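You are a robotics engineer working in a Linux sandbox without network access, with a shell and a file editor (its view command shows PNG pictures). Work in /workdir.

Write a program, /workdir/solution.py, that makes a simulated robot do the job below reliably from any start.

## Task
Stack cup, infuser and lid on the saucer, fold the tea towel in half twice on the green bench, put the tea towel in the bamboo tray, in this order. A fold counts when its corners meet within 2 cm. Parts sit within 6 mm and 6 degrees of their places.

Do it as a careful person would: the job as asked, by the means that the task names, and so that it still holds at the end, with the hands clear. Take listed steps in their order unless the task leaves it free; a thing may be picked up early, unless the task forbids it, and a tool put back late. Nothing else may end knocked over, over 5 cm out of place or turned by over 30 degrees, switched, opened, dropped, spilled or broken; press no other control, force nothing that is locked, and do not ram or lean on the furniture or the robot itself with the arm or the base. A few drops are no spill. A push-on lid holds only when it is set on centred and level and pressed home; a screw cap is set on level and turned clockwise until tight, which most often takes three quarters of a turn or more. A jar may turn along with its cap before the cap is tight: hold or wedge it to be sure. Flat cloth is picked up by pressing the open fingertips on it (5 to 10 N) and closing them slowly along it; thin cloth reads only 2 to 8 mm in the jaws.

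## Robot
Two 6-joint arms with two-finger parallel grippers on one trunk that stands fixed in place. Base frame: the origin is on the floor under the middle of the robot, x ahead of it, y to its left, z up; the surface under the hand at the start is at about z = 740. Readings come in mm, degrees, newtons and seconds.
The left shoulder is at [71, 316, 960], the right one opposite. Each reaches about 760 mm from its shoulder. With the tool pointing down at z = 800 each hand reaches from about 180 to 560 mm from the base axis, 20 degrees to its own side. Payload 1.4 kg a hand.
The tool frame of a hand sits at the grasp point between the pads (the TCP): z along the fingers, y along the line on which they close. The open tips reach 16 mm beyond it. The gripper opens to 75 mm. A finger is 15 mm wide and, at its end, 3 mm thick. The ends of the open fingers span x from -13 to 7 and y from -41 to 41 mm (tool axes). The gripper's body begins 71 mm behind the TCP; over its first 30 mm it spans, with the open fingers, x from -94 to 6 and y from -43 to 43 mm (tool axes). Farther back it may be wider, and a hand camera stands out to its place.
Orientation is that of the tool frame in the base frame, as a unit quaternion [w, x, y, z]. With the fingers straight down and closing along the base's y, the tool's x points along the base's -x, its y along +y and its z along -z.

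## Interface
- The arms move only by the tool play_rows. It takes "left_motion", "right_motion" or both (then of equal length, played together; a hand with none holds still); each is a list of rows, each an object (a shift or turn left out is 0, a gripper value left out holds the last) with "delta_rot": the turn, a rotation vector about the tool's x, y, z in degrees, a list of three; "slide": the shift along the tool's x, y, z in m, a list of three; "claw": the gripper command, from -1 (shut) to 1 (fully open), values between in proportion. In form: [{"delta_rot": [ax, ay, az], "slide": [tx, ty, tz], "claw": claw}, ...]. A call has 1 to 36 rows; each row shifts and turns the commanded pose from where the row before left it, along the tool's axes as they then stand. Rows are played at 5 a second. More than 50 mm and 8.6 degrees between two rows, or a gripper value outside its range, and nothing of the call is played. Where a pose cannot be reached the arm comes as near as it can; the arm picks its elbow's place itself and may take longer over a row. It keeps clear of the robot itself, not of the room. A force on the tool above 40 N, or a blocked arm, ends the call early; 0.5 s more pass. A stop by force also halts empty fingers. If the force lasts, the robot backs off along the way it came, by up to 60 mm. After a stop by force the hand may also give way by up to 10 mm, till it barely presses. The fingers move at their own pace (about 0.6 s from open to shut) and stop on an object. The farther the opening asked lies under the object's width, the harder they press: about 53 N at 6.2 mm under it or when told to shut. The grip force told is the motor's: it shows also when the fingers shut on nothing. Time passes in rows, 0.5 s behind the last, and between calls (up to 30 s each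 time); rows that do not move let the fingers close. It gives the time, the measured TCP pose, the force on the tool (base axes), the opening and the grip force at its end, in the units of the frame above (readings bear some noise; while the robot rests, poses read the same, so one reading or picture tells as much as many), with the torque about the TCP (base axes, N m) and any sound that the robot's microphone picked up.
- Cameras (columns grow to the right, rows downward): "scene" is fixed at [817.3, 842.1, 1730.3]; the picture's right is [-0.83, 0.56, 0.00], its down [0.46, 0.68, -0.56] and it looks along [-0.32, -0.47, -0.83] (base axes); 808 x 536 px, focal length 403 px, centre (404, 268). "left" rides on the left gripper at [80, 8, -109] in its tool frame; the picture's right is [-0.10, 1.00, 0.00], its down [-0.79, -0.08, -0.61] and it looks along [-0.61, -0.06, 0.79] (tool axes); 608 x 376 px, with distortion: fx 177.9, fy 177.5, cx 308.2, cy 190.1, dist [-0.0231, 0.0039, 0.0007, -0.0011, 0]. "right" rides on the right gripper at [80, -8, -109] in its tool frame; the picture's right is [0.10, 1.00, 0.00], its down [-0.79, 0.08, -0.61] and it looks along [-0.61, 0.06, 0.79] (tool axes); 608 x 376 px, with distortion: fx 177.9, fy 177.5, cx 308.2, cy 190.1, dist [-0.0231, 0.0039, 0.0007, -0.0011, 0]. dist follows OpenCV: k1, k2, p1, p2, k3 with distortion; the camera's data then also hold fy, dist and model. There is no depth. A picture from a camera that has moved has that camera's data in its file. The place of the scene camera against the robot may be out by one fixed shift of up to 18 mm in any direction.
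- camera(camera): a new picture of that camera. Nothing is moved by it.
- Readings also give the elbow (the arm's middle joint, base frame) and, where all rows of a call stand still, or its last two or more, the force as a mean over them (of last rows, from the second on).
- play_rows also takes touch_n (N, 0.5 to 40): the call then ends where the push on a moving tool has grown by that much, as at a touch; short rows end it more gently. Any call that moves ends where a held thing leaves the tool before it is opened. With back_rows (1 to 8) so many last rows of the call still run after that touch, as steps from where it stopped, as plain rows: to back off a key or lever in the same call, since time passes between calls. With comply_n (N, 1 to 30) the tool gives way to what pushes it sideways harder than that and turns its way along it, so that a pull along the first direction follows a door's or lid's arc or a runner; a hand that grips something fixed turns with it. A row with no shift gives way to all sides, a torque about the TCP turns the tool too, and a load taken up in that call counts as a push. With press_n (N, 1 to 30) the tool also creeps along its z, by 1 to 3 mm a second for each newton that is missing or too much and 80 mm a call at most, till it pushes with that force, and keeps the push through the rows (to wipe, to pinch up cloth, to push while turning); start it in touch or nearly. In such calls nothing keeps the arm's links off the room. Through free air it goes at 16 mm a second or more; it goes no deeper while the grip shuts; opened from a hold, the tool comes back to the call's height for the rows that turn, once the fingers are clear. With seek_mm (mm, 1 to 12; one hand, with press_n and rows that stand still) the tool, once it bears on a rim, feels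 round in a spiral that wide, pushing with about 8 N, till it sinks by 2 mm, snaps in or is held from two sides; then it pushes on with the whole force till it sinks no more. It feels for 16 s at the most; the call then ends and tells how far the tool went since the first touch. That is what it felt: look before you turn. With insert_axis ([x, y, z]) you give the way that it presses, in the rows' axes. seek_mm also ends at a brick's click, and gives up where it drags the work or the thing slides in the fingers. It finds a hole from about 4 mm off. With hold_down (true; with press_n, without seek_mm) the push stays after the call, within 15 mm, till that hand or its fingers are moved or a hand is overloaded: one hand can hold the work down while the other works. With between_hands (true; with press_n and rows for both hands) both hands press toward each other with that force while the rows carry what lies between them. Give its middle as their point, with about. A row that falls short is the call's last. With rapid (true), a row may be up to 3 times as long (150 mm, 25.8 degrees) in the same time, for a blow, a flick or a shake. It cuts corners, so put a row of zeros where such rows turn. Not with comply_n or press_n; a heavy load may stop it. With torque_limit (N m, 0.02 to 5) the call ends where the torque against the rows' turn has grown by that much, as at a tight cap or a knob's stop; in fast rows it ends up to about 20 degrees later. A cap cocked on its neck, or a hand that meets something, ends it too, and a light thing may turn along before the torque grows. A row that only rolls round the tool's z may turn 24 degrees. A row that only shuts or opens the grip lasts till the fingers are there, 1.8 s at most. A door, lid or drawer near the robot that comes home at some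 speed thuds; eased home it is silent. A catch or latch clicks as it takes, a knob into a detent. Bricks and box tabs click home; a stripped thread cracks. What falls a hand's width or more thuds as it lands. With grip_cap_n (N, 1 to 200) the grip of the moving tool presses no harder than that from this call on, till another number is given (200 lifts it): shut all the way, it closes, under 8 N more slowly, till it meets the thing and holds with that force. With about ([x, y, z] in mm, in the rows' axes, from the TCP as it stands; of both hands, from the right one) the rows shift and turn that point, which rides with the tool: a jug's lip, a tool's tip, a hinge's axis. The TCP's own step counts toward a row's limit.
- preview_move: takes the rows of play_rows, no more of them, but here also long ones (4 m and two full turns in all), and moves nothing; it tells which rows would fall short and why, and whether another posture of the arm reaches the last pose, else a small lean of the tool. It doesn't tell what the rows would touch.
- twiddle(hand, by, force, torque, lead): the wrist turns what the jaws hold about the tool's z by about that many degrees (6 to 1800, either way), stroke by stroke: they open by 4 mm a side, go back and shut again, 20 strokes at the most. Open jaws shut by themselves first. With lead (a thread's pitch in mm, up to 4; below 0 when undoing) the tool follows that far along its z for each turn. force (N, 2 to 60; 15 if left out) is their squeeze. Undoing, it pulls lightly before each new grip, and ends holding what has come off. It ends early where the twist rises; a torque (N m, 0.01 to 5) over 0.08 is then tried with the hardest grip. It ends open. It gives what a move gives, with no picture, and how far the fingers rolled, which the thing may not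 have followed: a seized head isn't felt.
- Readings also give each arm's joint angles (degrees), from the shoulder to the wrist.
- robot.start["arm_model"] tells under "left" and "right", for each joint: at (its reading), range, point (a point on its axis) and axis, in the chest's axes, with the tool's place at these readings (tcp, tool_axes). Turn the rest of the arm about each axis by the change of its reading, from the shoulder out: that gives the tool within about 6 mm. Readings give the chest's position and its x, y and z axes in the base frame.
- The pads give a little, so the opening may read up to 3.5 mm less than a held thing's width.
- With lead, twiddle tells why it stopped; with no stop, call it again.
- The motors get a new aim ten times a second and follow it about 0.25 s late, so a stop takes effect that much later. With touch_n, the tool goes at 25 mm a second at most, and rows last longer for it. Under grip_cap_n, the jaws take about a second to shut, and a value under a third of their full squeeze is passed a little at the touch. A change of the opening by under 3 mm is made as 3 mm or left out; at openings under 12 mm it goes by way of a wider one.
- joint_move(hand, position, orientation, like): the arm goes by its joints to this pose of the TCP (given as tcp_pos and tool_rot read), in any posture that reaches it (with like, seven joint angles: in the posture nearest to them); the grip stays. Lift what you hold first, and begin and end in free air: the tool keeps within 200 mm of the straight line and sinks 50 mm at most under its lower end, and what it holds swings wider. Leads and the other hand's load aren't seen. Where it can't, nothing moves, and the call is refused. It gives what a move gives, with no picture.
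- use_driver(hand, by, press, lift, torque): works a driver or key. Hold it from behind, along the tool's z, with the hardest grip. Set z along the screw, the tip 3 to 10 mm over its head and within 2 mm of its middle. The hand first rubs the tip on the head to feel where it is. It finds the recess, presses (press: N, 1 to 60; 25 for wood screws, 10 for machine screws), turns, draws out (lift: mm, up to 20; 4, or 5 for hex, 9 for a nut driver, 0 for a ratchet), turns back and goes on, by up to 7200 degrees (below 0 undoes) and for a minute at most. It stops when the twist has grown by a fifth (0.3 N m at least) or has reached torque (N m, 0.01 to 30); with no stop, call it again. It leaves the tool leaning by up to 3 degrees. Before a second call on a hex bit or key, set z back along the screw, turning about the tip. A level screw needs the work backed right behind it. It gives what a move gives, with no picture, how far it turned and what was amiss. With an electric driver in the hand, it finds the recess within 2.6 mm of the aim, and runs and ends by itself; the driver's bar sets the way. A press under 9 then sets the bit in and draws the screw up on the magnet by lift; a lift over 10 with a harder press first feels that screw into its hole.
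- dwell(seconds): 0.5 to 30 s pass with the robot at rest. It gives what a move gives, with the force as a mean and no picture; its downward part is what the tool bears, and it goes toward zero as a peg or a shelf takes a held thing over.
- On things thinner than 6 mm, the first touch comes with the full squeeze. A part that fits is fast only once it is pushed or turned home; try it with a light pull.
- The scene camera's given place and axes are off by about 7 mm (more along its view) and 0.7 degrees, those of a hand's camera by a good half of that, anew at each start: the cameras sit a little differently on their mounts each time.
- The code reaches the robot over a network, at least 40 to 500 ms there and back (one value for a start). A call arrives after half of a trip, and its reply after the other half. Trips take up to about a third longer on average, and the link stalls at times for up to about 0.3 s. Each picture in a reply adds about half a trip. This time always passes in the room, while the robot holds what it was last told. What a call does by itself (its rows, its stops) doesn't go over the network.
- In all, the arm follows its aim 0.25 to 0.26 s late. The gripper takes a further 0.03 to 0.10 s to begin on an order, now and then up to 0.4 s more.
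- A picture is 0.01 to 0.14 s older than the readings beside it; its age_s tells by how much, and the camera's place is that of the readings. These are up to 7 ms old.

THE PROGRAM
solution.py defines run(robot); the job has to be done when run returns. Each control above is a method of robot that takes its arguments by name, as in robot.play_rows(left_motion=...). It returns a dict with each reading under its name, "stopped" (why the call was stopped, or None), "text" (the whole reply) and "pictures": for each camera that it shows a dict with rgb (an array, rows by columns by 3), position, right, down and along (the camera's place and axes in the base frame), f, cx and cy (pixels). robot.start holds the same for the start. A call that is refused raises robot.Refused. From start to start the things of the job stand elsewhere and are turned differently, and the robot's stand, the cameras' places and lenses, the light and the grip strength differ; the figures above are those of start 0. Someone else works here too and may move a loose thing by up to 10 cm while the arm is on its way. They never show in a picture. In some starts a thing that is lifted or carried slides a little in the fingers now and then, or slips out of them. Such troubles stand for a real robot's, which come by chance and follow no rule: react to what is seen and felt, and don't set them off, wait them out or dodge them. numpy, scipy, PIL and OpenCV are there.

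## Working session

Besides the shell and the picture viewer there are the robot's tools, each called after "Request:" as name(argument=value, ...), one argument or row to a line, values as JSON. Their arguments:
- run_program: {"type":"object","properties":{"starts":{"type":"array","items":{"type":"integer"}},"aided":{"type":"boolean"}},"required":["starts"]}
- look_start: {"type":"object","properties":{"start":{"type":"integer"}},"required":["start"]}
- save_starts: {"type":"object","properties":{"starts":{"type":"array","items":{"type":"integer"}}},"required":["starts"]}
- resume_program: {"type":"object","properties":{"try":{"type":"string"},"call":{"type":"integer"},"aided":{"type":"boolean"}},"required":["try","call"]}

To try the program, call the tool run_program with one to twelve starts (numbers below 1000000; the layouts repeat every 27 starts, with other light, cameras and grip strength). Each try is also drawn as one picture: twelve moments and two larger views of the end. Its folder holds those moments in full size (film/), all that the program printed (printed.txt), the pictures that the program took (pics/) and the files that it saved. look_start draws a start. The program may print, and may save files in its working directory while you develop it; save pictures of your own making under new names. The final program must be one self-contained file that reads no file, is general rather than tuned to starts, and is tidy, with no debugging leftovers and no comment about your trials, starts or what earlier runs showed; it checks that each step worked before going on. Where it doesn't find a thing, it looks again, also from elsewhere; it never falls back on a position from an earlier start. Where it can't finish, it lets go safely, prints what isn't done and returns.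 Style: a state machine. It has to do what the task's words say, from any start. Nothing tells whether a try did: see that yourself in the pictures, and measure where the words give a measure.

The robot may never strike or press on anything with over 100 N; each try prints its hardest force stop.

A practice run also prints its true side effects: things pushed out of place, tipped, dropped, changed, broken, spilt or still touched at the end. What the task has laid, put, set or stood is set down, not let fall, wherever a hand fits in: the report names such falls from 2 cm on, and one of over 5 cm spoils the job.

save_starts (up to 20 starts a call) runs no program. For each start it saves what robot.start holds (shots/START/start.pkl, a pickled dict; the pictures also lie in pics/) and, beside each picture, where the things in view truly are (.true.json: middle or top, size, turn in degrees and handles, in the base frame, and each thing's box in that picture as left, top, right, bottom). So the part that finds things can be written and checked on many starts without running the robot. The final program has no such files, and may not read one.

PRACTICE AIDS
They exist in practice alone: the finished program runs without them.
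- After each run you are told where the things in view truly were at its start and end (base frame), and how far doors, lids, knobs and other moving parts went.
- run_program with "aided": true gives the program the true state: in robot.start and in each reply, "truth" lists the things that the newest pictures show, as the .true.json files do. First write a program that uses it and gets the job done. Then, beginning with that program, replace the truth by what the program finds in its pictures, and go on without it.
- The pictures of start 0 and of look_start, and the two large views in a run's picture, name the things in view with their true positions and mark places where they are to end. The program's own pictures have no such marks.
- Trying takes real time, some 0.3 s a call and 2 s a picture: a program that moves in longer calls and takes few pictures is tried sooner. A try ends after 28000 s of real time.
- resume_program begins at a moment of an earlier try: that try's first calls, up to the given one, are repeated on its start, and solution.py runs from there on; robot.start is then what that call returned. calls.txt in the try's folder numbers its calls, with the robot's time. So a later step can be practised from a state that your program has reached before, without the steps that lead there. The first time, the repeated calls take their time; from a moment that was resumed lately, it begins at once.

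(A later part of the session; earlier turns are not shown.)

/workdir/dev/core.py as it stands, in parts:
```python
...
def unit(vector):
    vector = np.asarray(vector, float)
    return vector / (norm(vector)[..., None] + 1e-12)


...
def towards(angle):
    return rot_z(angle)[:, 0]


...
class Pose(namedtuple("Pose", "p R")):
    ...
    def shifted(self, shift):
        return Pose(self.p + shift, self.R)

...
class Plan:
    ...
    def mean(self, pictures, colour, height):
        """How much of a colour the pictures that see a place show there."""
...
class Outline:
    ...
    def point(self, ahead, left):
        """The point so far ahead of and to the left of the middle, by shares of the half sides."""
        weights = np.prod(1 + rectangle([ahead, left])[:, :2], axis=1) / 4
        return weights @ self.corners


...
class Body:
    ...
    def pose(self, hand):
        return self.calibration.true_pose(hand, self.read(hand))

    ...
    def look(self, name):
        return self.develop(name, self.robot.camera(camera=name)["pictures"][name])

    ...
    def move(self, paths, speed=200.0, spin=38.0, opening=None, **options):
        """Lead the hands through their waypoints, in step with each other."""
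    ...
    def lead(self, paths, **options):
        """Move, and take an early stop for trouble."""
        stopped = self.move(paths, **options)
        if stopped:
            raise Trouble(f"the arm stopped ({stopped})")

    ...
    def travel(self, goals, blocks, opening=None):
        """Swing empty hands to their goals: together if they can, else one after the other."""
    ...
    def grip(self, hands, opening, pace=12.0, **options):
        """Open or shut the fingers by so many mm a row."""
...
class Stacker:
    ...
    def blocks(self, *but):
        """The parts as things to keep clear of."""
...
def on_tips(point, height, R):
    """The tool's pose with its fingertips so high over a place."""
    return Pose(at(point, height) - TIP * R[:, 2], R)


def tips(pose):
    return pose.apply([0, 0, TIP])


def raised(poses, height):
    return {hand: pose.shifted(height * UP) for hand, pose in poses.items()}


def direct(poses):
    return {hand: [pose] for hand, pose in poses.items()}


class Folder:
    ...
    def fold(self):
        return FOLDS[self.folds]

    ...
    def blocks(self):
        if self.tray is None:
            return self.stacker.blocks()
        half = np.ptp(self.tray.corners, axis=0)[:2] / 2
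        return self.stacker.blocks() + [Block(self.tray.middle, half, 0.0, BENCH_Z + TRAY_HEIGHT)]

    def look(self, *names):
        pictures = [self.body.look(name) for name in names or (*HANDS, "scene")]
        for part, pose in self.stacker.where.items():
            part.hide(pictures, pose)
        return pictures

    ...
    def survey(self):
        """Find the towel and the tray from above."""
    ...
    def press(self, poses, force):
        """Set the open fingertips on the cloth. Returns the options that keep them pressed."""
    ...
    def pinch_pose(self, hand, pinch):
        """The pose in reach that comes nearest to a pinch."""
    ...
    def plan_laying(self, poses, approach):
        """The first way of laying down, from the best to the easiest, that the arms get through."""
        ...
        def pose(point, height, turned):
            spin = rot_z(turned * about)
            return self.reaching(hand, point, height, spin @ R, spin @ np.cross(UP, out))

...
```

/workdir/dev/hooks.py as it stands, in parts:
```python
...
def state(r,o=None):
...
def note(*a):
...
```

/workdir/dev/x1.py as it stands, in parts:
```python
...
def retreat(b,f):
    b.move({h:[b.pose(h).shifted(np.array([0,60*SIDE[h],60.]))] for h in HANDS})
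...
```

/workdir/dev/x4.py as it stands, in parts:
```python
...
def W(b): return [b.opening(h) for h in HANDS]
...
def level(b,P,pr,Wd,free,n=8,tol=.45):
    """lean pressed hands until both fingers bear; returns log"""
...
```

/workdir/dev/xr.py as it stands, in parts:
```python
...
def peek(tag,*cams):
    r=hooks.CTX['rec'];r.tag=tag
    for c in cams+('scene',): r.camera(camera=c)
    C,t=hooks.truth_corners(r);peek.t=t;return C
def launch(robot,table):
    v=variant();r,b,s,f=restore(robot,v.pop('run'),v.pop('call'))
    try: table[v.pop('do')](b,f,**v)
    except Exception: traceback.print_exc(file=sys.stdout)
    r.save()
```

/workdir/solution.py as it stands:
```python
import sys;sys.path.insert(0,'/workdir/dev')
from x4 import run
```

```bash
cd /workdir; cat dev/x1.py dev/xr.py dev/tutil.py dev/cloth_only.py dev/hooks.py; sed -n 85,146p dev/x4.py
```

```text
from xr import *
def mis(f,C):
    if C is None: return '?'
    if f.folds==0: return f"near{I(C[0]-C[3])} far{I(C[1]-C[2])}"
    return f"outer{I(C[2]-C[3])} inner{I(C[1]-C[0])} x{I(C[:,0]-C[3,0])} y{I(C[:,1]-C[3,1])} gap {max(norm(a-c) for a in C for c in C):.0f}"
def W(b): return [b.opening(h) for h in HANDS]
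def steps(b,f,cams=()):
    f.grasps={h:on_tips(tips(b.pose(h)),0,b.pose(h).R) for h in HANDS};paths=f.laying(f.grasps,1,0)
    for k in range(9):
        b.lead({h:[p[k]] for h,p in paths.items()},speed=120);C=peek(f's{k}',*cams);print(k,len(b.robot.log),I(tips(b.pose('left'))),W(b),mis(f,C),I(C[:,2]-740))
    b.grip(HANDS,26);print('open',mis(f,peek('open',*cams)))
    b.move({h:[b.pose(h).shifted(6*f.fold.way+45*UP)] for h in HANDS},speed=150);print('off',mis(f,peek('off',*cams)),peek.t['top_z'])
def run(robot): launch(robot,globals())
def lay1(b,f,spine=-105,trail=(20,6),ease=(1,0),dz=(0,0),more=0,speed=70,rel=26,post=None):
    core.SPINE_Y=spine;core.FOLDS=(core.FOLDS[0]._replace(trail=dict(zip(HANDS,trail))),core.FOLDS[1])
    G={h:on_tips(tips(b.pose(h)),0,b.pose(h).R) for h in HANDS};f.grasps=G
    paths=f.plan_laying(G,{h:[] for h in HANDS});way=f.fold.way
    for h,d in zip(HANDS,dz):
        paths[h][-2:]=[p.shifted(d*UP) for p in paths[h][-2:]]
    print([[round(np.degrees(np.arcsin(p.R[1,2]))) for p in paths[h]] for h in HANDS])
    b.lead({h:p[:3] for h,p in paths.items()},speed=120);b.lead({h:p[3:-2] for h,p in paths.items()},speed=120);print('down',mis(f,peek('down')))
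    b.lead({h:p[-2:] for h,p in paths.items()},speed=speed);print('drag',[I(tips(b.pose(h))) for h in HANDS],mis(f,peek('drag',*HANDS)))
    for m in post or ():
        st=b.move({h:[b.pose(h).shifted(np.array(d,float))] for h,d in zip(HANDS,m)},speed=speed);print(m,st or '',mis(f,peek('post')))
    b.grip(HANDS,rel);b.move({h:[b.pose(h).shifted(6*way+45*UP)] for h in HANDS},speed=150);print('off',len(b.robot.log),mis(f,peek('off',*HANDS)),peek.t['top_z'])
def retreat(b,f):
    b.move({h:[b.pose(h).shifted(np.array([0,60*SIDE[h],60.]))] for h in HANDS})
def f2(b,f,Wd=48,F=7,ino=35,ins=25,tilt=22,re=None,sur=False,way=1,cams=('left',),trail=30,lay=True,hands=('left',)):
    f.folds=1;core.FOLDS=(core.FOLDS[0],Fold(towards(0 if way>0 else 180),F,dict(left=trail,right=trail)))
    if sur: retreat(b,f);f.survey()
    o=f.towel;wd=o.widths.mean();pin={'left':Pinch(0,1-2*ino/wd,-90,tilt),'right':Pinch(0,2*ins/wd-1,90,tilt)}
    P={h:f.pinch_pose(h,pin[h]) for h in HANDS};C0=peek('before')
    if sur: b.travel(raised(P,60),f.blocks(),Wd)
    for h,p in zip(HANDS,f.look(*HANDS)): P[h]=on_tips(o.fit([p],'cloth',1.0,4.0).point(*pin[h][:2]),0,P[h].R)
    b.move(direct(raised(P,30)),opening=Wd);pr=f.press(P,F);b.grip(HANDS,0,10,**pr);C=peek('pinched',*cams)
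    print(len(b.robot.log),'stagger',I((C0[[0,1]]-C0[[3,2]])[:,0]),'w',W(b),'moved',I((C-C0)[:,0]))
    G={h:on_tips(tips(b.pose(h)),0,P[h].R) for h in HANDS}
    for lift,op,FF in re or ():
        b.move(direct(raised(G,lift+3)),speed=60);peek('lifted',*cams);b.grip(hands,op);peek('opened',*cams)
        g={h:G[h] for h in hands};b.move(direct(raised(g,5)),speed=40);down=unit(sum(-UP@p.R for p in g.values()));pr={'press_n':FF,'insert_axis':down.tolist()} if FF else {}
        b.play({h:[{}]*4 for h in hands},**pr);peek('lowered',*cams);b.grip(hands,0,10,**pr);C=peek('again',*cams);print('w',W(b),'moved',I((C-C0)[:,0]))
    if not lay: return
    f.grasps=G;paths=f.plan_laying(G,{h:[] for h in HANDS})
    b.lead({h:p[:3] for h,p in paths.items()},speed=120);w=W(b);peek('hang',*cams);b.lead({h:p[3:-2] for h,p in paths.items()},speed=120);b.lead({h:p[-2:] for h,p in paths.items()},speed=70);peek('drag',*cams)
    b.grip(HANDS,26);b.move({h:[b.pose(h).shifted(6*f.fold.way+45*UP)] for h in HANDS},speed=150);print('off',len(b.robot.log),w,mis(f,peek('off',*cams)),peek.t['top_z'])
def straddle(b,f,h,corner,inward,s=24,tilt=0,F=6,Wd=75,pace=8,cams=None,yaw=None):
    R=pointing_down(heading(inward) if yaw is None else yaw,tilt);lowest=(FINGERTIP@R.T)[:,2].min()
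    P=on_tips(corner+s*inward,-TIP*np.cos(np.radians(tilt))*1-lowest,R);cams=cams or (h,)
    b.travel({h:P.shifted(50*UP)},[],Wd);pr=f.press({h:P},F);C0=peek('pressed',*cams);M=b.state[h+'_moment']
    b.grip([h],0,pace,**pr);C=peek('closed',*cams);print(h,len(b.robot.log),'M',M,'w',b.opening(h),'moved',I(C-C0),'corners rel',I((C0-tips(b.pose(h)))@np.c_[inward,np.cross(UP,inward)]) )
    return on_tips(tips(b.pose(h)),tips(P)[2]-740,R)
def st1(b,f,trials=({},)):
    h='left';b.move({'right':[b.pose('right').shifted(np.array([-60,-120,60.]))]})
    for k in trials:
        pic=f.look('left');f.towel=o=f.towel.fit(pic,'cloth',2.0,6.0);inward=towards(o.yaw-45)
        P=straddle(b,f,h,o.corners[3],inward,**k)
        b.move({h:[P.shifted(80*UP+25*inward)]},speed=80);C=peek('lifted',h);print('lifted w',b.opening(h),I(C[[0,3]]-tips(b.pose(h))))
        b.move({h:[P.shifted(3*UP)]},speed=80);b.grip([h],60);b.move({h:[P.shifted(70*UP)]});C=peek('off',h);print('off',I(C[0]-C[3]),I(C[1]-C[2]),peek.t['top_z'])
def bpose(inner,out,R,width,h):
    """inner fingertip's lowest corner at `inner` (3d), the outer one h lower"""
    lean=turn(np.degrees(np.arcsin(min(.35,h/(width+1.5))))*np.cross(UP,out));R=lean@R
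    low=FINGERTIP[np.argmin((FINGERTIP@R.T)[:,2])]
    return Pose(inner+width/2*(lean@out)-R@low,R)
def curve(b,f,F=15,a=38,Wd=56,tilt=15,hs=(0,.7,1.4,2.1,2.8,3.5,2.8,2.1,1.4,.7,0,-.7)):
    o=f.towel;wd=o.widths.mean();out=-o.ahead
    E={'left':o.point(-1,1-60/wd),'right':o.point(-1,50/wd-1)};R={h:pointing_down(o.yaw-90*SIDE[h],tilt) for h in HANDS}
    P=lambda h_:{h:bpose(E[h]-a*out+2*UP,out,R[h],Wd,h_) for h in HANDS}
    b.travel(raised(P(hs[0]),40),[],Wd);b.move(direct(raised(P(hs[0]),10)));ax=np.cross(UP,out)
    m=lambda:[[round(float(np.dot(b.state[h+'_moment'],ax)),2),round(b.state[h+'_wrist_force'][2],1),round(float(np.dot(b.state[h+'_wrist_force'],out)),1),round(float((b.pose(h).R[:,1]@UP)*np.sign(b.pose(h).R[:,1]@out)*-Wd),1),round(tips(b.pose(h))[2]-740,1)] for h in HANDS]
    print('free',m());pr=f.press(P(hs[0]),F);print(hs[0],m())
    for h0,h1 in zip(hs,hs[1:]):
        b.play({h:[row(P(h0)[h],P(h1)[h])]+[{}]*3 for h in HANDS},**pr);print(h1,m())
    peek('pressed',*HANDS)
"""Resume experiments: queue.txt lines = dict(run=..., call=..., do='function', ...)"""
import sys,pickle,glob;sys.path.insert(0,'/workdir/dev')
from core import *
import core,hooks,traceback
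from rec import Rec
from hooks import I
def variant():
    import fcntl
    with open('/workdir/dev/queue.txt','r+') as f:
        fcntl.flock(f,fcntl.LOCK_EX);L=f.read().split('\n');f.seek(0);f.truncate();f.write('\n'.join(L[1:]))
    print('VARIANT',L[0]);return eval(L[0])
def restore(robot,run,call):
    S=pickle.load(open(f'/workdir/runs/{run}/states.pkl','rb'));x,P,chroma,objs=S[max(k for k in S if k<=call)]
    r=Rec(robot);b=r.body=Body.__new__(Body);b.robot=r;b.state=robot.start;b.chroma=chroma;r.log=[None]*call
    b.calibration=Calibration([0,0]);b.calibration.x=x;b.calibration.P=P
    s=Stacker(b);f=Folder(b,s);parts={('part',p.name):p for p in STACK}
    for o,a in zip((s,f),objs): vars(o).update({k:({parts.get(i,i):j for i,j in v.items()} if isinstance(v,dict) else v) for k,v in a.items()})
    hooks.CTX.update(rec=r,peek=['scene'],objects=[b,s,f]);return r,b,s,f
def peek(tag,*cams):
    r=hooks.CTX['rec'];r.tag=tag
    for c in cams+('scene',): r.camera(camera=c)
    C,t=hooks.truth_corners(r);peek.t=t;return C
def launch(robot,table):
    v=variant();r,b,s,f=restore(robot,v.pop('run'),v.pop('call'))
    try: table[v.pop('do')](b,f,**v)
    except Exception: traceback.print_exc(file=sys.stdout)
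    r.save()
import sys,pickle,json,time;sys.path.insert(0,'/workdir/dev')
from core import *
np.set_printoptions(precision=2,suppress=True,linewidth=200)
def campose(p):
    u,_,v=np.linalg.svd(np.c_[p['right'],p['down'],p['along']]);return Pose(np.array(p['position']),u@v)
def readpose(st,h,p=None):
    R=Rotation.from_quat(st[h+'_tool_rot'],scalar_first=True).as_matrix()
    return Pose(np.array(st[h+'_tcp_pos']),R)
def shot(s):
    d=pickle.load(open(f'/workdir/shots/{s}/start.pkl','rb'));T={}
    for c in['scene','left','right']:
        T.update({x['name']:x for x in json.load(open(f'/workdir/shots/{s}/pics/000_{c}.true.json'))['things']})
    return d,T
def tr(r):
    t=r['truth'] if isinstance(r,dict) and 'truth' in r else r;t=t['things'] if isinstance(t,dict) and 'things' in t else t
    return {x['name']:x for x in t}
def grid(ims,cols,name='/tmp/a.png',k=1):
    ims=[np.clip(i,0,255).astype(np.uint8) for i in ims];h=max(i.shape[0] for i in ims);w=max(i.shape[1] for i in ims)
    ims=[np.pad(i if i.ndim==3 else np.dstack([i]*3),((0,h-i.shape[0]),(0,w-i.shape[1]),(0,0))) for i in ims]
    while len(ims)%cols: ims.append(ims[0]*0)
    m=np.vstack([np.hstack(ims[i:i+cols]) for i in range(0,len(ims),cols)])
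    if k!=1: m=cv2.resize(m,None,fx=k,fy=k,interpolation=cv2.INTER_AREA if k<1 else cv2.INTER_CUBIC)
    cv2.imwrite(name,m[...,::-1])
def dots(im,uv,col=(255,0,0),r=1):
    for u in np.reshape(uv,(-1,2)): cv2.circle(im,(int(round(np.clip(u[0],-999,9999))),int(round(np.clip(u[1],-999,9999)))),r,col,-1)
NAMES={'saucer':'SAUCER','infuser cup':'CUP','cup lid':'LID','steel infuser':'INFUSER'}
def true_foot(T,n):
    c=np.array(T[n]['centre'],float);c[2]=T[n]['foot_top_z'][0]
    return c-15*towards(T[n]['yaw']) if n=='infuser cup' else c
def replay(run):
    import glob
    d=pickle.load(open(sorted(glob.glob(f'/workdir/runs/{run}*/data.pkl'),key=len)[0],'rb'));st=d['start']
    class R:pass
    r=R();r.start=st;b=Body(r)
    for p in d['pics']:
        b.state=p['state'];yield b,p,b.develop(p['cam'],p)
def overlay(P,part,pose,k=4,half=70,reach=3,true=None):
    c=P.project(pose.apply([[0,0,part.height/2]]))[0].astype(int);o=c-half
    im=np.pad(np.clip(P.rgb*1.3,0,255).astype(np.uint8),((200,200),(200,200),(0,0)))[o[1]+200:o[1]+200+2*half,o[0]+200:o[0]+200+2*half]
    im=cv2.resize(im,None,fx=k,fy=k,interpolation=cv2.INTER_CUBIC);f=lambda uv:(uv-o+.5)*k-.5
    dots(im,f(P.project(pose.apply(part.contour(P,pose)))),(255,255,0),1)
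    if part.mouth: dots(im,f(P.project(pose.apply(rings(part.mouth,step=2)))),(255,255,0),1)
    dots(im,f(part.edges(P,pose,reach)[1]),(255,0,0),1)
    return np.ascontiguousarray(im[::-1,::-1])
import sys;sys.path.insert(0,'/workdir/dev')
from core import *
from rec import Rec
import hooks,traceback
def run(robot):
    r=Rec(robot);hooks.CTX.update(rec=r,peek=['scene']);b=r.body=Body(r);s=Stacker(b);f=Folder(b,s);hooks.CTX['objects']=[b,s,f]
    def again(step,n=3):
        for k in range(n):
            try: return step()
            except Trouble as t:
                note('TROUBLE',t)
                if k==n-1: raise
                f.survey()
    try:
        from tutil import shot,true_foot,NAMES
        import os,core;T=shot(int(os.getcwd().split('start')[-1])%27)[1]
        for n,k in NAMES.items(): s.where[getattr(core,k)]=upright(b.calibration.bench.apply(true_foot(T,n)-T['green bench']['top']))
        s.handle=T['infuser cup']['yaw']
        b.travel({h:Pose(np.array([400,300.*SIDE[h],950]),pointing_down(15*SIDE[h],28)) for h in HANDS},s.blocks(),75);f.look();f.survey()
        for k in range(3):
            sh=f.shift_needed()
            if not sh.any(): break
            f.slide(sh);f.survey()
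        for k in (0,1):
            again(f.pinch);f.lay();f.survey();note('FOLDED',f.towel,hooks.state(r))
    except Exception: traceback.print_exc(file=sys.stdout)
    r.save()
"""Development only: notes and truth."""
import numpy as np
CTX={}
def truth_corners(r):
    t=g=None
    for p in r.pics[::-1][:3]:
        T=p.get('truth')
        if not T: continue
        T={a['name']:a for a in (T['things'] if isinstance(T,dict) else T)}
        t=t or T.get('tea towel');g=g or T.get('green bench')
    if g: CTX['top']=np.array(g['top'],float)
    if t and 'top' in CTX: return r.body.calibration.bench.apply(np.array(t['own_corners'])-CTX['top']),t
    return None,None
def I(a): return str(np.round(np.asarray(a,float)).astype(int).tolist()).replace(' ','')
def fmt(a):
    if isinstance(a,(float,np.floating)): return f'{a:.2f}'
    if hasattr(a,'corners'): return f'{I(a.middle[:2])} yaw {a.yaw:.1f} d{I(a.depths)} w{I(a.widths)}'
    if isinstance(a,(np.ndarray,list,tuple)):
        try: return str(np.round(np.asarray(a,float),1).tolist()).replace(' ','')
        except Exception: return str(a)
    return str(a)
def state(r,o=None):
    C,t=truth_corners(r)
    if C is None: return ''
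    n=np.linalg.norm;gap=max(n(a-b) for a in C for b in C)
    if gap<120: s=f'GAP {gap:.1f} {I((C-C.mean(0)))} at {I(C.mean(0))}'
    elif n(C[0]-C[3])<120: s=f'HALF {I(C[0]-C[3])} {I(C[1]-C[2])} at {I(C[[3,2],:2])}'
    elif o is not None: s=f'err {I((o.corners-C)[:,:2])}'
    else: s=I(C)
    return f" || {s} top {t['top_z']}"
def pack(o):
    f=lambda k:('part',k.name) if hasattr(k,'seat') else k
    return {k:({f(a):b for a,b in v.items()} if isinstance(v,dict) else v) for k,v in vars(o).items() if k not in('body','stacker','folder','robot')}
def note(*a):
    r=CTX.get('rec');tag=str(a[0])
    if r is not None: r.tag=tag.lstrip('!')
    if r is not None and 'objects' in CTX:
        import copy;b,*rest=CTX['objects']
        r.states[len(r.log)]=copy.deepcopy((b.calibration.x,b.calibration.P,b.chroma,[pack(o) for o in rest]),{id(p):p for p in CTX.get('keep',())})
    if CTX.get('quiet'): return
    if r is None: return print(*map(fmt,a))
    line=' '.join([f"[{len(r.log)} {r.last['t']:.0f}]",*map(fmt,a)])
    if tag[0]=='!' and CTX.get('peek'):
        for c in CTX['peek']: r.camera(camera=c)
        line+=state(r)
    elif tag in('towel','PINCHED'): line+=state(r,a[-1])
    open('notes.txt','a').write(line+'\n')
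    if tag.isupper(): print(line if tag!='PINCHED' else ' '.join(line.split()[:5]))
    balance(Wd,10);w=Wd;C0=peek('pressed',*cams)
    for w1 in [s*Wd for s in stages]+[0]:
        for _ in range(4):
            ws=np.linspace(w,w1,1+max(2,int((w-w1)/4)));ps={k:[P(k,max(x,4),H[k]) for x in ws] for k in hands}
            st=b.play({k:list(map(row,p,p[1:],ws[1:]))+[{}]*2 for k,p in ps.items()},**pr)
            if not st: break
            log[hands[0]].append('!');w=max(b.opening(k) for k in hands)
        w=w1
        if w: balance(w,2)
    C=peek('bitten',*cams)
    for k in hands: print(k,' '.join(log[k]),'w',b.opening(k),'tip',I(tips(b.pose(k))-inner[k]))
    print(len(b.robot.log),'moved',I((C-C0)@out),'side',I((C-C0)@ax))
def bite2(b,f,a=37,tilt=15,Wd=50,h=1.7,ino=30,ins=25,**k):
    o=f.towel;out=-o.ahead;wd=o.widths.mean();share={'left':1-2*ino/wd,'right':2*ins/wd-1}
    R={k_:pointing_down(o.yaw-90*SIDE[k_],tilt) for k_ in HANDS}
    b.travel({k_:bpose(o.point(-1,share[k_])-a*out,out,R[k_],Wd,h).shifted(70*UP) for k_ in HANDS},f.blocks(),Wd)
    inner={k_:o.fit([p],'cloth',3.0,4.0).point(-1,share[k_])-a*out for k_,p in zip(HANDS,f.look(*HANDS))}
    bites(b,f,inner,out,R,Wd,h,**k);f.bitten=({k_:at(tips(b.pose(k_)),0) for k_ in HANDS},out,R,a,ino);note('bitten')
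def place2(b,f,mid,z,yaw=0,lean=0):
    inner,out,R,a,ino=f.bitten;spin=rot_z(180-heading(out)+yaw);c=sum(inner.values())/2;Y=np.array([0,1.,0])
    return {h:f.reaching(h,mid+spin@(inner[h]-c)*1.01,z,rot_y(lean)@spin@R[h],Y) for h in HANDS}
def go(b,ps,**k): b.lead({h:[p[h] for p in ps] for h in HANDS},**k)
def z2(b,f,speed=100,fwd=((-35,1,25),(-10,1,-2),(55,1,-30),(130,1,-95),(170,1,-150)),cams=('left',),**k):
    inner,out,R,a,ino=f.bitten;L=f.size[0]-a;X=np.array([1.,0,0]);c=sum(inner.values())/2;hem=np.array([f.near_hem+10,c[1],0])
    ps=[place2(b,f,c,50,heading(out)-180),place2(b,f,c+20*X,170)]+[place2(b,f,hem+r*X,k_*L+z) for r,k_,z in fwd]
    go(b,ps[:3],speed=speed);C=peek('hang',*cams);print('hang',len(b.robot.log),W(b),I(C-tips(b.pose('left'))))
    go(b,ps[3:],speed=speed);C=peek('laid',*cams);print('laid',len(b.robot.log),I(C[[2,1]]-hem-740*UP));f.laid=C[[2,1]];note('laid')
    zb2(b,f,speed=speed,cams=cams,**k)
def zb2(b,f,back=((105,118),(60,78),(18,32),(0,12)),speed=100,cams=('left',),off=(0,0),opening=44):
    inner,out,R,a,ino=f.bitten;C=f.laid;X=np.array([1.,0,0]);half=norm(inner['left']-inner['right'])/2
    end=np.array([C[:,0].min()+a+off[0],C[:,1].max()-ino-half+off[1],0])
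    go(b,[place2(b,f,end+r*X,z) for r,z in back],speed=speed);C=peek('placed',*cams);print('placed',len(b.robot.log),m2(C))
    ws=np.linspace(4,opening,7);q={h:[bpose(at(end,9),-X,b.pose(h).R,w,0) for w in ws] for h in HANDS};b.play({h:list(map(row,p,p[1:],ws[1:]))+[{}]*2 for h,p in q.items()});print('open',m2(peek('open',*cams)))
    b.move({h:[b.pose(h).shifted(75*UP)] for h in HANDS},speed=100);C=peek('off',*HANDS);print('off',len(b.robot.log),m2(C),peek.t['top_z']);f.folds=2;note('off')
def level(b,P,pr,Wd,free,n=8,tol=.45):
    """lean pressed hands until both fingers bear; returns log"""
    log=[];H={k:0. for k in P};prev={k:0 for k in P};step={k:.5 for k in P}
    for _ in range(n):
        rows={};m={}
        for k,p in P.items():
            out=unit(p.R[:,1]*[1,1,0]);ax=np.cross(UP,out)
            m[k]=(np.dot(b.state[k+'_moment'],ax)-free[k]-.015*np.dot(b.state[k+'_wrist_force'],out))/(max(6,b.state[k+'_wrist_force'][2])*(Wd+3)/2000)
            if m[k]*prev[k]<0: step[k]*=.6
            prev[k]=m[k];d=step[k]*np.sign(m[k])*(abs(m[k])>tol);H[k]+=d
            rows[k]=[{'delta_rot':(np.degrees(d/Wd)*ax@p.R).tolist()}]+[{}]*2
        log.append('/'.join(f'{x:.1f}' for x in m.values()))
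        if max(map(abs,m.values()))<=tol: break
        b.play(rows,**pr)
    return ' '.join(log)+' h '+'/'.join(f'{x:.1f}' for x in H.values())
def pb(b,f,trials,away=True):
    h='left';o=f.towel
    if away: b.move({'right':[b.pose('right').shifted(np.array([-40,-130,60.]))]})
    for k in trials:
        F,pace,tilt,Wd,bal,ino=[k.get(*a) for a in(('F',14),('pace',10),('tilt',22),('W',48),('bal',1),('ino',35))]
        C0=peek('before');c=(C0[[0,1]].mean(0)+C0[[2,3]].mean(0))/2;a=unit(C0[2]-C0[3])
        P={h:on_tips(c-ino*np.cross(UP,a)+k.get('dx',0)*a,0,pointing_down(heading(a)-90,tilt))};ax=np.cross(UP,unit(P[h].R[:,1]*[1,1,0]))
        b.move(direct(raised(P,30)),opening=Wd);free={h:np.dot(b.state[h+'_moment'],ax)};pr=f.press(P,F);lg=level(b,P,pr,Wd,free,8 if bal else 1,.45 if bal else 9)
        if 'cap' in k: b.play({h:[{'claw':-1}]+[{}]*15},grip_cap_n=k['cap'],**pr);b.play({h:[{}]*2},grip_cap_n=200,**pr)
        else: b.grip([h],0,pace,**pr)
        C=peek('pinched',h);d=(C-C0)@a
        print(k,'stag',I((C0[[0,1]]-C0[[3,2]])@a),I((C0[[0,1]]-C0[[3,2]])[:,1]),lg,'w',b.opening(h),'| bottom',I(d[[0,1]]),'top',I(d[[3,2]]),'tip',I((tips(b.pose(h))-tips(P[h]))@a))
        b.grip([h],Wd,pace,**pr);b.move({h:[P[h].shifted(40*UP)]})
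```

```bash
cd /workdir; cat src/f_stack.py; cat src/d_outlines.py
```

```text
# ---------------------------------------------------------------------------- stacking

Grip = namedtuple("Grip", "radius depth opening release widths")
GRIPS = {CUP: Grip(34.0, 22.0, 30.0, 17.0, (0.8, 11.0)),
         INFUSER: Grip(0.0, 9.0, 67.0, 11.0, (51.0, 66.0)),
         LID: Grip(0.0, 14.5, 45.0, 19.0, (10.0, 20.0))}
FINGERTIP = np.array([[7.0, 0, TIP], [-8.0, 0, TIP]])
HOVER = 60.0
BORNE_OUT = 0.5
SWINGS = (0, 15, -15, 30, -30, 50, -50, 70, -70, 90, -90)


def grip_pose(part, yaw, tilt, side):
    """The tool's pose on a part that stands at the origin: on its middle, or on its rim."""
    grip, R = GRIPS[part], pointing_down(yaw, tilt)
    lowest = (FINGERTIP @ R.T)[:, 2].min()
    middle = R @ [-1.5 - 0.15 * grip.depth, 0, TIP - 0.5 * grip.depth]
    return Pose(np.r_[side * grip.radius * R[:2, 1] - middle[:2],
                      part.height - grip.depth - lowest], R)


class Stacker:
    """Finds the parts of the tea set and sets them on each other with the left hand."""

    hand = "left"

    def __init__(self, body):
        self.body = body
        self.where = {}
        self.handle = 0.0
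        self.stacked = 1
        self.held = self.taken_at = None

    @property
    def part(self):
        return STACK[self.stacked]

    @property
    def base(self):
        return STACK[self.stacked - 1]

    def blocks(self, *but):
        """The parts as things to keep clear of."""
        blocks = [Block(pose.p, 0.0, part.radius, pose.p[2] + part.height)
                  for part, pose in self.where.items() if part not in but]
        if CUP in self.where and CUP not in but:
            cup = self.where[CUP].p
            blocks.append(Block(cup + 50 * towards(self.handle), 0.0, 17.0, cup[2] + 62))
        return blocks

    def find_all(self, pictures):
        """Find the stack so far and the loose parts."""
        plan = Plan(self.body.calibration.bench.p, BENCH_HALF - 15, 5.0)
        places = plan.xy.reshape(-1, 2)
        for part in (SAUCER, CUP, LID, INFUSER):
            if part in STACK[1:self.stacked]:
                pose = upright(at(self.where[SAUCER].p, part.seat))
            else:
                pose, likeness = part.search(pictures, places)
                if likeness < 0.35:
                    raise Trouble(f"the {part.name} is not to be seen")
                pose = part.fit(pictures, pose, 8, 1, 0.1)[0]
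                places = places[norm(places - pose.p[:2]) > part.radius + 20]
            self.where[part] = pose
            part.hide(pictures, pose)
            if part is CUP and self.stacked == 1:
                self.handle = find_handle(pictures, pose)

    def measure(self, part, picture, sideways, upward, tilt=1.0):
        """Fit a standing part near where it was, past the others. Returns the pose found."""
        was, eye = self.where[part], picture.pose.p
        for other, pose in self.where.items():
            aside = norm(pose.p[:2] - was.p[:2]) > 25
            if norm(pose.p - eye) < norm(was.p - eye) if aside else other.seat > part.seat:
                other.hide([picture], pose)
        pose, share = part.fit([picture], was, sideways, upward, tilt)
        note("measure", part.name, share, pose.p - was.p, slant(pose))
        if share < BORNE_OUT:
            raise Trouble(f"the {part.name} is not where it was")
        self.where[part] = upright(pose.p)
        return pose

    def strain(self, tool, rise, opening):
        """How awkward it is to take a pose and to rise from it; infinite where it can't be done."""
        poses = [tool, tool.shifted(rise * UP)]
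        if not all(in_reach(self.hand, pose, 3.0) for pose in poses):
            return np.inf
        others = self.blocks(self.part, *STACK[:self.stacked])
        room = min(room_for(self.hand, tool, opening, others) + 4, room_for(
            self.hand, tool, opening, self.blocks(self.part) + [BENCH_BLOCK], fingers=False))
        if room < 5:
            return np.inf
        stretch = max(inverse(self.hand, pose)[1] for pose in poses)
        q = inverse(self.hand, tool)[0]
        return 2 * max(0, 30 - room) + max(0, stretch + 35) + 0.1 * (abs(q[4] - 90) + abs(q[5]))

    def ways_to_seat(self, held):
        """Poses of the part in its seat, turned so that the hand gets there; the best first."""
        seat = self.where[self.base].p + (self.part.seat - self.base.seat) * UP
        yaw = bearing(self.hand, seat) - heading(held.inverse().R[:, 1]) + 90
        poses = [Pose(seat, rot_z(yaw + more)) for more in SWINGS]
        ways = [(self.strain(pose @ held.inverse(), self.part.entry + 30, GRIPS[self.part].opening),
                 pose) for pose in poses]
        return sorted(ways, key=lambda way: way[0])

    def choose_grip(self):
        """The tool's pose on the part with which both taking it and seating it come easiest."""
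        part, foot = self.part, self.where[self.part]
        choices = []
        for tilt in range(0, 67, 3):
            for side in (1, -1) if part is CUP else (0,):
                seating = self.ways_to_seat(grip_pose(part, 0, tilt, side).inverse())[0][0]
                for more in SWINGS if np.isfinite(seating) else ():
                    yaw = bearing(self.hand, foot.p) + more
                    if part is not CUP or abs(wrap(yaw + 90 * side - self.handle)) > 65:
                        grip = grip_pose(part, yaw, tilt, side)
                        taking = self.strain(foot @ grip, HOVER, GRIPS[part].opening)
                        choices.append((taking + seating + 0.6 * tilt, grip, (tilt, more, side)))
        choices.sort(key=lambda choice: choice[0])
        for strain, grip, what in choices[:12]:
            tool = foot @ grip
            if np.isfinite(strain) and self.body.can({self.hand: swing(
                    self.hand, self.body.pose(self.hand), tool.shifted(HOVER * UP), 20, 8) + [tool]}):
                note("grip", part.name, what, strain)
                return grip
        raise Trouble(f"the {part.name} is out of reach")

    def take(self):
        """Grip the next part and lift it a little."""
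        body, hand, part = self.body, self.hand, self.part
        grip, tool = GRIPS[part], self.choose_grip()

        def over(height):
            return (self.where[part] @ tool).shifted(height * UP)

        body.travel({hand: over(HOVER)}, self.blocks(), grip.opening)
        self.measure(part, body.look(hand), 18, 5)
        body.lead({hand: [over(grip.depth + 10)]}, speed=80)
        self.measure(part, body.look(hand), 6, 3)
        body.settle({hand: over(grip.depth + 5)})
        body.lead({hand: [over(2)]}, speed=40)
        self.measure(part, body.look(hand), 4, 3)
        body.settle({hand: over(0)}, 1.0, 3)
        note("at grip", body.pose(hand).p - over(0).p)
        body.grip([hand], 0, 6.0)
        self.taken_at = self.where[part]
        self.held = body.pose(hand).inverse() @ self.taken_at
        note("closed", body.opening(hand), body.pose(hand).p - over(0).p)
        self.check_grip()
        stacked = norm(self.taken_at.p[:2] - self.where[self.base].p[:2]) < 25
        body.lead({hand: [body.pose(hand).shifted((25 + stacked * part.entry) * UP)]}, speed=60)
        self.see_held()

    def check_grip(self):
        low, high = GRIPS[self.part].widths
        if not low < self.body.opening(self.hand) < high:
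            raise Trouble(f"the {self.part.name} is not in the grip")

    def see_held(self):
        """Measure how the part sits in the hand, in which it may have slid or swung."""
        self.check_grip()
        picture = self.body.look(self.hand)
        tool, pad = self.body.pose(self.hand), upright([0, 0, TIP - 6])
        fits = []
        for angle in (0, 4, -4, 8, -8, 14, -14):
            swung = tool @ Pose(pad.p, rot_y(angle)) @ pad.inverse() @ self.held
            pose, share = self.part.fit([picture], swung, 5, 8, 4)
            fits.append((share - 0.004 * abs(angle), pose))
        share, pose = max(fits, key=lambda fit: fit[0])
        note("held", self.part.name, share, (tool @ self.held).twist_to(pose), slant(pose))
        if share < 0.8 * BORNE_OUT:
            raise Trouble(f"the {self.part.name} has shifted in the grip")
        self.held, self.where[self.part] = tool.inverse() @ pose, pose
        return picture

    def carrying(self, goal, height):
        """The part's poses on its way to a goal: level at this height, then up beside the goal."""
        start = self.body.pose(self.hand) @ self.held
        way = goal.p[:2] - start.p[:2]
        share = np.clip(1 - (self.part.radius + SAUCER.radius) / (norm(way) + 1e-6), 0, 1)
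        beside, top = start.p[:2] + share * way, max(height, goal.p[2] - BENCH_Z)
        low = [at(start.p, height), at(beside, height)] if share else []
        corners = np.array([start.p, *low, at(beside, top), at(goal.p, top), goal.p])
        along = np.r_[0, np.cumsum(norm(np.diff(corners, axis=0)) + 1e-3)]
        marks = np.unique(np.r_[along, np.linspace(0, along[-1], 14)])[1:]
        spin = start.twist_to(goal)[3:]
        return [Pose(np.array([np.interp(mark, along, column) for column in corners.T]),
                     turn(spin * mark / along[-1]) @ start.R) for mark in marks]

    def carry(self, goals):
        """Bring the part to the first of these poses it can reach, no higher than it has to."""
        hand, part, others = self.hand, self.part, self.blocks(self.part)
        skirt = rings((65 if part is CUP else part.radius, 0), (0, 0), step=6)
        for goal in goals:
            for height in (25, 45, 75, 95, 115):
                feet = self.carrying(goal, height)
                path = [foot @ self.held.inverse() for foot in feet]
                load = np.vstack([np.c_[foot.apply(skirt), np.zeros(len(skirt))] for foot in feet])
                if (all(block.gaps(load).min() > 7 for block in others)
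                        and all(in_reach(hand, pose, 0.0) for pose in path)
                        and min(room_for(hand, pose, self.body.opening(hand), others)
                                for pose in path) > 5 and self.body.can({hand: path})):
                    note("carry", height)
                    self.body.lead({hand: path}, speed=130, spin=30)
                    return goal
        raise Trouble(f"no free way for the {part.name}")

    def seat(self):
        """Carry the held part to the stack, line it up, lower it and let go."""
        body, hand, part, base = self.body, self.hand, self.part, self.base
        ways = [pose.shifted((part.entry + 22) * UP)
                for strain, pose in self.ways_to_seat(self.held)[:5] if np.isfinite(strain)]
        turned = self.carry(ways).R

        def over(height):
            foot = self.where[base].p + (part.seat - base.seat + height) * UP
            return Pose(foot, turned) @ self.held.inverse()

        self.measure(base, self.see_held(), 12, 4)
        for _ in range(4):
            body.lead({hand: [over(part.entry + 5)]}, speed=50)
            body.settle({hand: over(part.entry + 5)}, 1.0, 2)
            self.measure(base, self.see_held(), 4, 2)
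            off = over(part.entry + 5).p - body.pose(hand).p
            note("off", off)
            if norm(off[:2]) < 1.2:
                break
        for height in (*np.linspace(part.entry, 1, 2 + int(part.entry / 20)), -2.5):
            body.move({hand: [over(height)]}, speed=30)
            note("down", body.pose(hand).p - over(0).p, body.state[hand + "_wrist_force"])
        self.see_held()
        note("before release", self.where[part].p - self.where[base].p)
        self.let_go()
        self.stacked += 1

    def let_go(self):
        """Open the fingers and draw them up and clear."""
        body, hand, part = self.body, self.hand, self.part
        foot = body.pose(hand) @ self.held
        self.where[part], self.held = upright(foot.p), None
        if part is CUP:
            self.handle += heading(foot.R[:, 0])
        body.grip([hand], body.opening(hand) + GRIPS[part].release, 5.0)
        body.move({hand: [body.pose(hand).shifted(50 * UP)]}, speed=60)

    def put_back(self):
        """Set the held part down where it was taken, or else where it is, and let go."""
        body, hand = self.body, self.hand
        if (body.pose(hand) @ self.held).p[2] > self.taken_at.p[2] + 10:
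            try:
                self.carry([self.taken_at.shifted(22 * UP)])
            except Trouble as trouble:
                print(trouble)
            drop = (body.pose(hand) @ self.held).p[2] - BENCH_Z + 3
            body.move({hand: [body.pose(hand).shifted(-drop * UP)]}, speed=25, touch_n=8)
        self.let_go()

    def sits_well(self):
        """Whether the topmost part sits level, centred and fully down."""
        part, picture = self.base, self.body.look(self.hand)
        pose = self.measure(part, picture, 8, 6, 6)
        off = pose.p - self.measure(SAUCER, picture, 8, 4).p - part.seat * UP
        note("SEATED", part.name, off, slant(pose))
        return norm(off[:2]) < 4.5 and off[2] < 3.5 and slant(pose) < 4.5

    def follow_stack(self, pictures):
        """Find the saucer anew, and with it what stands on it."""
        for part in STACK[self.stacked:]:
            part.hide(pictures, self.where[part])
        places = Plan(self.where[SAUCER].p, (130, 130), 4.0).xy.reshape(-1, 2)
        pose, likeness = SAUCER.search(pictures, places)
        if likeness < 0.3:
            raise Trouble("the saucer is not to be seen")
        pose = SAUCER.fit(pictures, pose, 8, 1, 0.1)[0]
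        for part in STACK[:self.stacked]:
            self.where[part] = upright(at(pose.p, part.seat))


# ---------------------------------------------------------------------------- the towel and the tray

class Outline:
    """A flat thing with four corners: near right, far right, far left, near left."""

    def __init__(self, corners):
        self.corners = corners
        self.middle = corners.mean(0)
        self.depths = norm(corners[[1, 2]] - corners[[0, 3]])
        self.widths = norm(corners[[3, 2]] - corners[[0, 1]])
        self.ahead = unit(np.cross(corners[2] + corners[3] - corners[0] - corners[1], UP)
                          + corners[1] + corners[2] - corners[0] - corners[3])
        self.yaw = heading(self.ahead)

    @classmethod
    def find(cls, pictures, bench, colour, thickness, mark=None):
        """The largest patch of a colour on the bench, if need be near pixels of a second one."""
        plan = Plan(bench.p, BENCH_HALF - 4, 4.0)
        patch = plan.mean(pictures, colour, thickness / 2) > 0.5
        if mark:
            marks = cv2.blur(plan.mean(pictures, mark, thickness / 2), (13, 13))
            patch &= marks > 0.12
        patch = cv2.morphologyEx(patch.astype(np.uint8), cv2.MORPH_CLOSE, np.ones((3, 3)))
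        patch = cv2.morphologyEx(patch, cv2.MORPH_OPEN, np.ones((7, 7)))
        _, labels, stats, _ = cv2.connectedComponentsWithStats(patch)
        areas = stats[1:, cv2.CC_STAT_AREA] * plan.cell ** 2
        if not (areas > 8000).any():
            return None
        box = cv2.boxPoints(cv2.minAreaRect(
            plan.xy[labels == 1 + np.argmax(areas)].astype(np.float32)))
        order = np.argsort([wrap(heading(corner - box.mean(0))) for corner in box])
        corners = np.array([at(corner, 0) for corner in box[order]])
        turns = [cls(np.roll(corners, k, axis=0)) for k in range(4)]
        return min(turns, key=lambda turned: abs(turned.yaw)).fit(pictures, colour, thickness, 12)

    def fit(self, pictures, colour, thickness, spread):
        """The outline, with corners that may be off by about so much, refined on its edges."""
        steps = np.linspace(0.08, 0.92, 22)[:, None, None]
        shares = ((1 - steps) * np.eye(4) + steps * np.roll(np.eye(4), 1, axis=1)).reshape(-1, 4)
        sides = np.tile(np.roll(self.corners, -1, axis=0) - self.corners, (len(steps), 1))

        def moved(shifts):
            return self.corners + np.c_[shifts.reshape(4, 2), np.zeros(4)]

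        def rim(picture, shifts):
            points = shares @ moved(shifts)
            averted = np.cross(sides, picture.pose.p - points)[:, 2] > 0
            return points + thickness * averted[:, None] * UP

        def residuals(shifts):
            return np.concatenate([
                ((picture.project(rim(picture, shifts)[rows]) - pixels) * normal).sum(1)
                for picture, (rows, pixels, normal) in zip(pictures, found)])

        shifts = np.zeros(8)
        for reach, scale in ((8, 3.0), (5, 1.5), (3, 1.0)):
            found = [picture.edges(rim(picture, shifts), rim(picture, shifts) + unit(sides), reach,
                                   getattr(picture, colour)) for picture in pictures]
            if sum(len(edges[0]) for edges in found) < 15:
                break
            shifts = robust_fit(residuals, shifts, 0, np.eye(8) / spread ** 2, scale)[0]
        return Outline(moved(shifts))

    def point(self, ahead, left):
        """The point so far ahead of and to the left of the middle, by shares of the half sides."""
        weights = np.prod(1 + rectangle([ahead, left])[:, :2], axis=1) / 4
        return weights @ self.corners
```

```bash
cd /workdir; head -12 dev/x4.py; cat dev/rec.py
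cat > dev/x5.py <<'E'
from x4 import *
def run(robot): launch(robot,globals())
def frees(b,P): return {k:np.dot(b.state[k+'_moment'],np.cross(UP,unit(p.R[:,1]*[1,1,0]))) for k,p in P.items()}
def f2b(b,f,Wd=48,F=16,ino=35,ins=25,tilt=22,sur=False,way=1,cams=('left',),trail=30,lay=True,pace=10,dx=0,bal=1):
    f.folds=1;core.FOLDS=(core.FOLDS[0],Fold(towards(0 if way>0 else 180),F,dict(left=trail,right=trail)))
    if sur: retreat(b,f);f.survey()
    o=f.towel;wd=o.widths.mean();pin={'left':Pinch(0,1-2*ino/wd,-90,tilt),'right':Pinch(0,2*ins/wd-1,90,tilt)}
    P={h:f.pinch_pose(h,pin[h]) for h in HANDS};C0=peek('before')
    if sur: b.travel(raised(P,60),f.blocks(),Wd)
    for h,p in zip(HANDS,f.look(*HANDS)): P[h]=on_tips(o.fit([p],'cloth',1.0,4.0).point(*pin[h][:2])+dx*o.ahead,0,P[h].R)
    b.move(direct(raised(P,30)),opening=Wd);free=frees(b,P);pr=f.press(P,F);lg=level(b,P,pr,Wd,free,8 if bal else 1,.45 if bal else 9);print(lg)
    b.grip(HANDS,0,pace,**pr);C=peek('pinched',*cams)
    print(len(b.robot.log),'stagger',I((C0[[0,1]]-C0[[3,2]])[:,0]),'w',W(b),'moved bottom',I((C-C0)[[0,1],0]),'top',I((C-C0)[[3,2],0]))
    G={h:on_tips(tips(b.pose(h)),0,P[h].R) for h in HANDS};f.grasps=G;note('pinched')
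    if lay: lay2(b,f,cams)
def lay2(b,f,cams=('left',)):
    paths=f.plan_laying(f.grasps,{h:[] for h in HANDS})
    b.lead({h:p[:3] for h,p in paths.items()},speed=120);w=W(b);C=peek('hang',*cams);print('hang z',I(C[:,2]-740));b.lead({h:p[3:-2] for h,p in paths.items()},speed=120);b.lead({h:p[-2:] for h,p in paths.items()},speed=70);peek('drag',*cams)
    b.grip(HANDS,26);b.move({h:[b.pose(h).shifted(6*f.fold.way+45*UP)] for h in HANDS},speed=150);print('off',len(b.robot.log),w,mis(f,peek('off',*cams)),peek.t['top_z']);f.folds=2;note('off')
E
printf "import sys;sys.path.insert(0,'/workdir/dev')\nfrom x5 import run\n" > solution.py
cat > dev/queue.txt <<'E'
dict(run='070_start17',call=60,do='f2b')
dict(run='070_start17',call=60,do='f2b',F=25,pace=4)
E
```

```text
from xr import *
def W(b): return [b.opening(h) for h in HANDS]
def m1(C): return '?' if C is None else f"right{I(C[0]-C[1])} left{I(C[3]-C[2])} at {I(C[[0,3],:2])}"
def m2(C): return '?' if C is None else f"x{I(C[:,0]-C[:,0].mean())} y{I(C[:,1]-C[:,1].mean())} z{I(C[:,2]-740)} GAP {max(norm(a-c) for a in C for c in C):.0f}"
LAY=((1,72,1,30),(1,48,1,-2),(.545,45,.72,0),(.28,42,.38,0),(0,52,0,16),(0,35,0,7),(0,0,0,6))
def fold1(b,f,tilt=15,spine=305,F=7,trail=10):
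    o=f.towel;share=1-70/o.widths.mean();way=towards(180);X=np.array([0,1.,0])
    pt=lambda o,h:o.point(0,share*SIDE[h])
    P={h:f.reaching(h,pt(o,h),0,pointing_down(o.yaw-90*SIDE[h],tilt),o.ahead) for h in HANDS}
    b.travel({h:f.reaching(h,tips(P[h]),85,P[h].R,X) for h in HANDS},f.blocks(),48)
    for h,p in zip(HANDS,f.look(*HANDS)): P[h]=on_tips(pt(o.fit([p],'cloth',1.0,4.0),h),0,P[h].R)
    pr=f.press(P,F);b.grip(HANDS,0,10,**pr);print('w',W(b),len(b.robot.log))
"""Recorder proxy for experiments."""
import pickle,time,numpy as np
class Rec:
    def __init__(s,robot):
        s.r=robot;s.start=robot.start;s.Refused=robot.Refused;s.log=[];s.pics=[];s.last=robot.start;s.tag='';s.truth=robot.start.get('truth');s.t0=time.time();s.body=None;s.states={}
    def __getattr__(s,name):
        f=getattr(s.r,name)
        def g(**k):
            r=f(**k)
            if 'truth' in r: s.truth=r['truth']
            if 't' in r: s.last=r
            s.log.append((name,k,{a:b for a,b in r.items() if a!='pictures'},s.tag))
            if name=='camera':
                c=k['camera'];p=dict(r['pictures'][c]);p.update(cam=c,tag=s.tag,call=len(s.log),truth=r.get('truth'),state={a:b for a,b in s.last.items() if a not in('pictures','truth')})
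                if s.body is not None: p['x']=s.body.calibration.x.copy();p['P']=s.body.calibration.P.copy();p['chroma']=dict(s.body.chroma)
                s.pics.append(p)
            return r
        return g
    def things(s):
        t=s.truth;t=t['things'] if isinstance(t,dict) and 'things' in t else t
        return {x['name']:x for x in t}
    def show(s,tag,*hands):
        r=s.last;o=f"[{len(s.log)}] {tag} t={r['t']} real={time.time()-s.t0:.0f}"
        for h in hands: o+=f" | {h[0]} {s.body.pose(h).p.round(1)} F={r[h+'_wrist_force']} w={r[h+'_width']} g={r[h+'_grasp_force']}"
        print(o,r['stopped'] or '')
    def save(s): pickle.dump(s.states,open('states.pkl','wb'));pickle.dump({'log':s.log,'pics':s.pics,'start':s.start},open('data.pkl','wb'))
```

Request:
resume_program(
  try="070_start17",
  call=60,
  aided=true,
)

```text
start 17: the program ran to its end; ended at 101 s after 22 calls; force stops 0; side effects: none; picture: runs/083_start17/film.png
truly, at the start (base frame, mm): saucer middle [460.0, 343.0, 748.0], turned -80.0 degrees; infuser cup middle [242.0, 377.0, 776.0], turned 62.0 degrees; steel infuser middle [599.0, 383.0, 769.0], turned 141.0 degrees; cup lid middle [731.0, 358.0, 755.0], turned 56.0 degrees; tea towel middle [378.0, -3.0, 741.0], its own corners [[230.0, -234.0, 741.0], [540.0, -228.0, 741.0], [529.0, 230.0, 741.0], [215.0, 221.0, 743.0]], 99% lying open; green bench top [545.0, 0.0, 740.0], turned -90.0 degrees; linen tray top [395.0, -370.0, 745.0], turned -90.0 degrees; bamboo tray middle [395.0, -370.0, 755.0], turned -90.0 degrees
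truly, at the end (base frame, mm): saucer middle [460.0, 343.0, 748.0], turned -80.0 degrees; infuser cup middle [242.0, 377.0, 776.0], turned 62.0 degrees; steel infuser middle [599.0, 383.0, 769.0], turned 141.0 degrees; cup lid middle [731.0, 358.0, 755.0], turned 56.0 degrees; tea towel middle [406.0, -1.0, 746.0], its own corners [[306.0, 103.0, 742.0], [379.0, 109.0, 743.0], [360.0, 106.0, 741.0], [347.0, 119.0, 744.0]], 27% lying open; green bench top [545.0, 0.0, 740.0], turned -90.0 degrees; linen tray top [395.0, -370.0, 745.0], turned -90.0 degrees; bamboo tray middle [395.0, -370.0, 755.0], turned -90.0 degrees
VARIANT dict(run='070_start17',call=60,do='f2b')
-1.0/0.3 -0.3/0.1 h -0.5/0.0
72 stagger [-9,-13] w [5.4, 3.0] moved bottom [26,-16] top [33,-18]
hang z [1,24,22,37]
Traceback (most recent call last):
  File "/workdir/dev/xr.py", line 25, in launch
    try: table[v.pop('do')](b,f,**v)
         ~~~~~~~~~~~~~~~~~~^^^^^^^^^
  File "/workdir/dev/x5.py", line 15, in f2b
    if lay: lay2(b,f,cams)
            ~~~~^^^^^^^^^^
  File "/workdir/dev/x5.py", line 19, in lay2
    b.grip(HANDS,26);b.move({h:[b.pose(h).shifted(6*f.fold.way+45*UP)] for h in HANDS},speed=150);print('off',len(b.robot.log),w,mis(f,peek('off',*cams)),peek.t['top_z']);f.folds=2;note('off')
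                                                                                                                                 ^^^
NameError: name 'mis' is not defined. Did you mean: 'min'?
```

Request:
resume_program(
  try="070_start17",
  call=60,
  aided=true,
)

```text
start 17: the program ran to its end; ended at 98 s after 23 calls; force stops 0; side effects: none; picture: runs/084_start17/film.png
truly, at the start (base frame, mm): saucer middle [460.0, 343.0, 748.0], turned -80.0 degrees; infuser cup middle [242.0, 377.0, 776.0], turned 62.0 degrees; steel infuser middle [599.0, 383.0, 769.0], turned 141.0 degrees; cup lid middle [731.0, 358.0, 755.0], turned 56.0 degrees; tea towel middle [378.0, -3.0, 741.0], its own corners [[230.0, -234.0, 741.0], [540.0, -228.0, 741.0], [529.0, 230.0, 741.0], [215.0, 221.0, 743.0]], 99% lying open; green bench top [545.0, 0.0, 740.0], turned -90.0 degrees; linen tray top [395.0, -370.0, 745.0], turned -90.0 degrees; bamboo tray middle [395.0, -370.0, 755.0], turned -90.0 degrees
truly, at the end (base frame, mm): saucer middle [460.0, 343.0, 748.0], turned -80.0 degrees; infuser cup middle [242.0, 377.0, 776.0], turned 62.0 degrees; steel infuser middle [599.0, 383.0, 769.0], turned 141.0 degrees; cup lid middle [731.0, 358.0, 755.0], turned 56.0 degrees; tea towel middle [405.0, 4.0, 746.0], its own corners [[314.0, 109.0, 741.0], [349.0, 116.0, 744.0], [352.0, 117.0, 741.0], [350.0, 121.0, 748.0]], 26% lying open; green bench top [545.0, 0.0, 740.0], turned -90.0 degrees; linen tray top [395.0, -370.0, 745.0], turned -90.0 degrees; bamboo tray middle [395.0, -370.0, 755.0], turned -90.0 degrees
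VARIANT dict(run='070_start17',call=60,do='f2b',F=25,pace=4)
-0.6/0.2 -0.5/0.3 0.2/0.3 h -1.0/0.0
73 stagger [-9,-13] w [3.9, 4.5] moved bottom [28,-21] top [43,-22]
hang z [14,23,21,37]
Traceback (most recent call last):
  File "/workdir/dev/xr.py", line 25, in launch
    try: table[v.pop('do')](b,f,**v)
         ~~~~~~~~~~~~~~~~~~^^^^^^^^^
  File "/workdir/dev/x5.py", line 15, in f2b
    if lay: lay2(b,f,cams)
            ~~~~^^^^^^^^^^
  File "/workdir/dev/x5.py", line 19, in lay2
    b.grip(HANDS,26);b.move({h:[b.pose(h).shifted(6*f.fold.way+45*UP)] for h in HANDS},speed=150);print('off',len(b.robot.log),w,mis(f,peek('off',*cams)),peek.t['top_z']);f.folds=2;note('off')
                                                                                                                                 ^^^
NameError: name 'mis' is not defined. Did you mean: 'min'?
```

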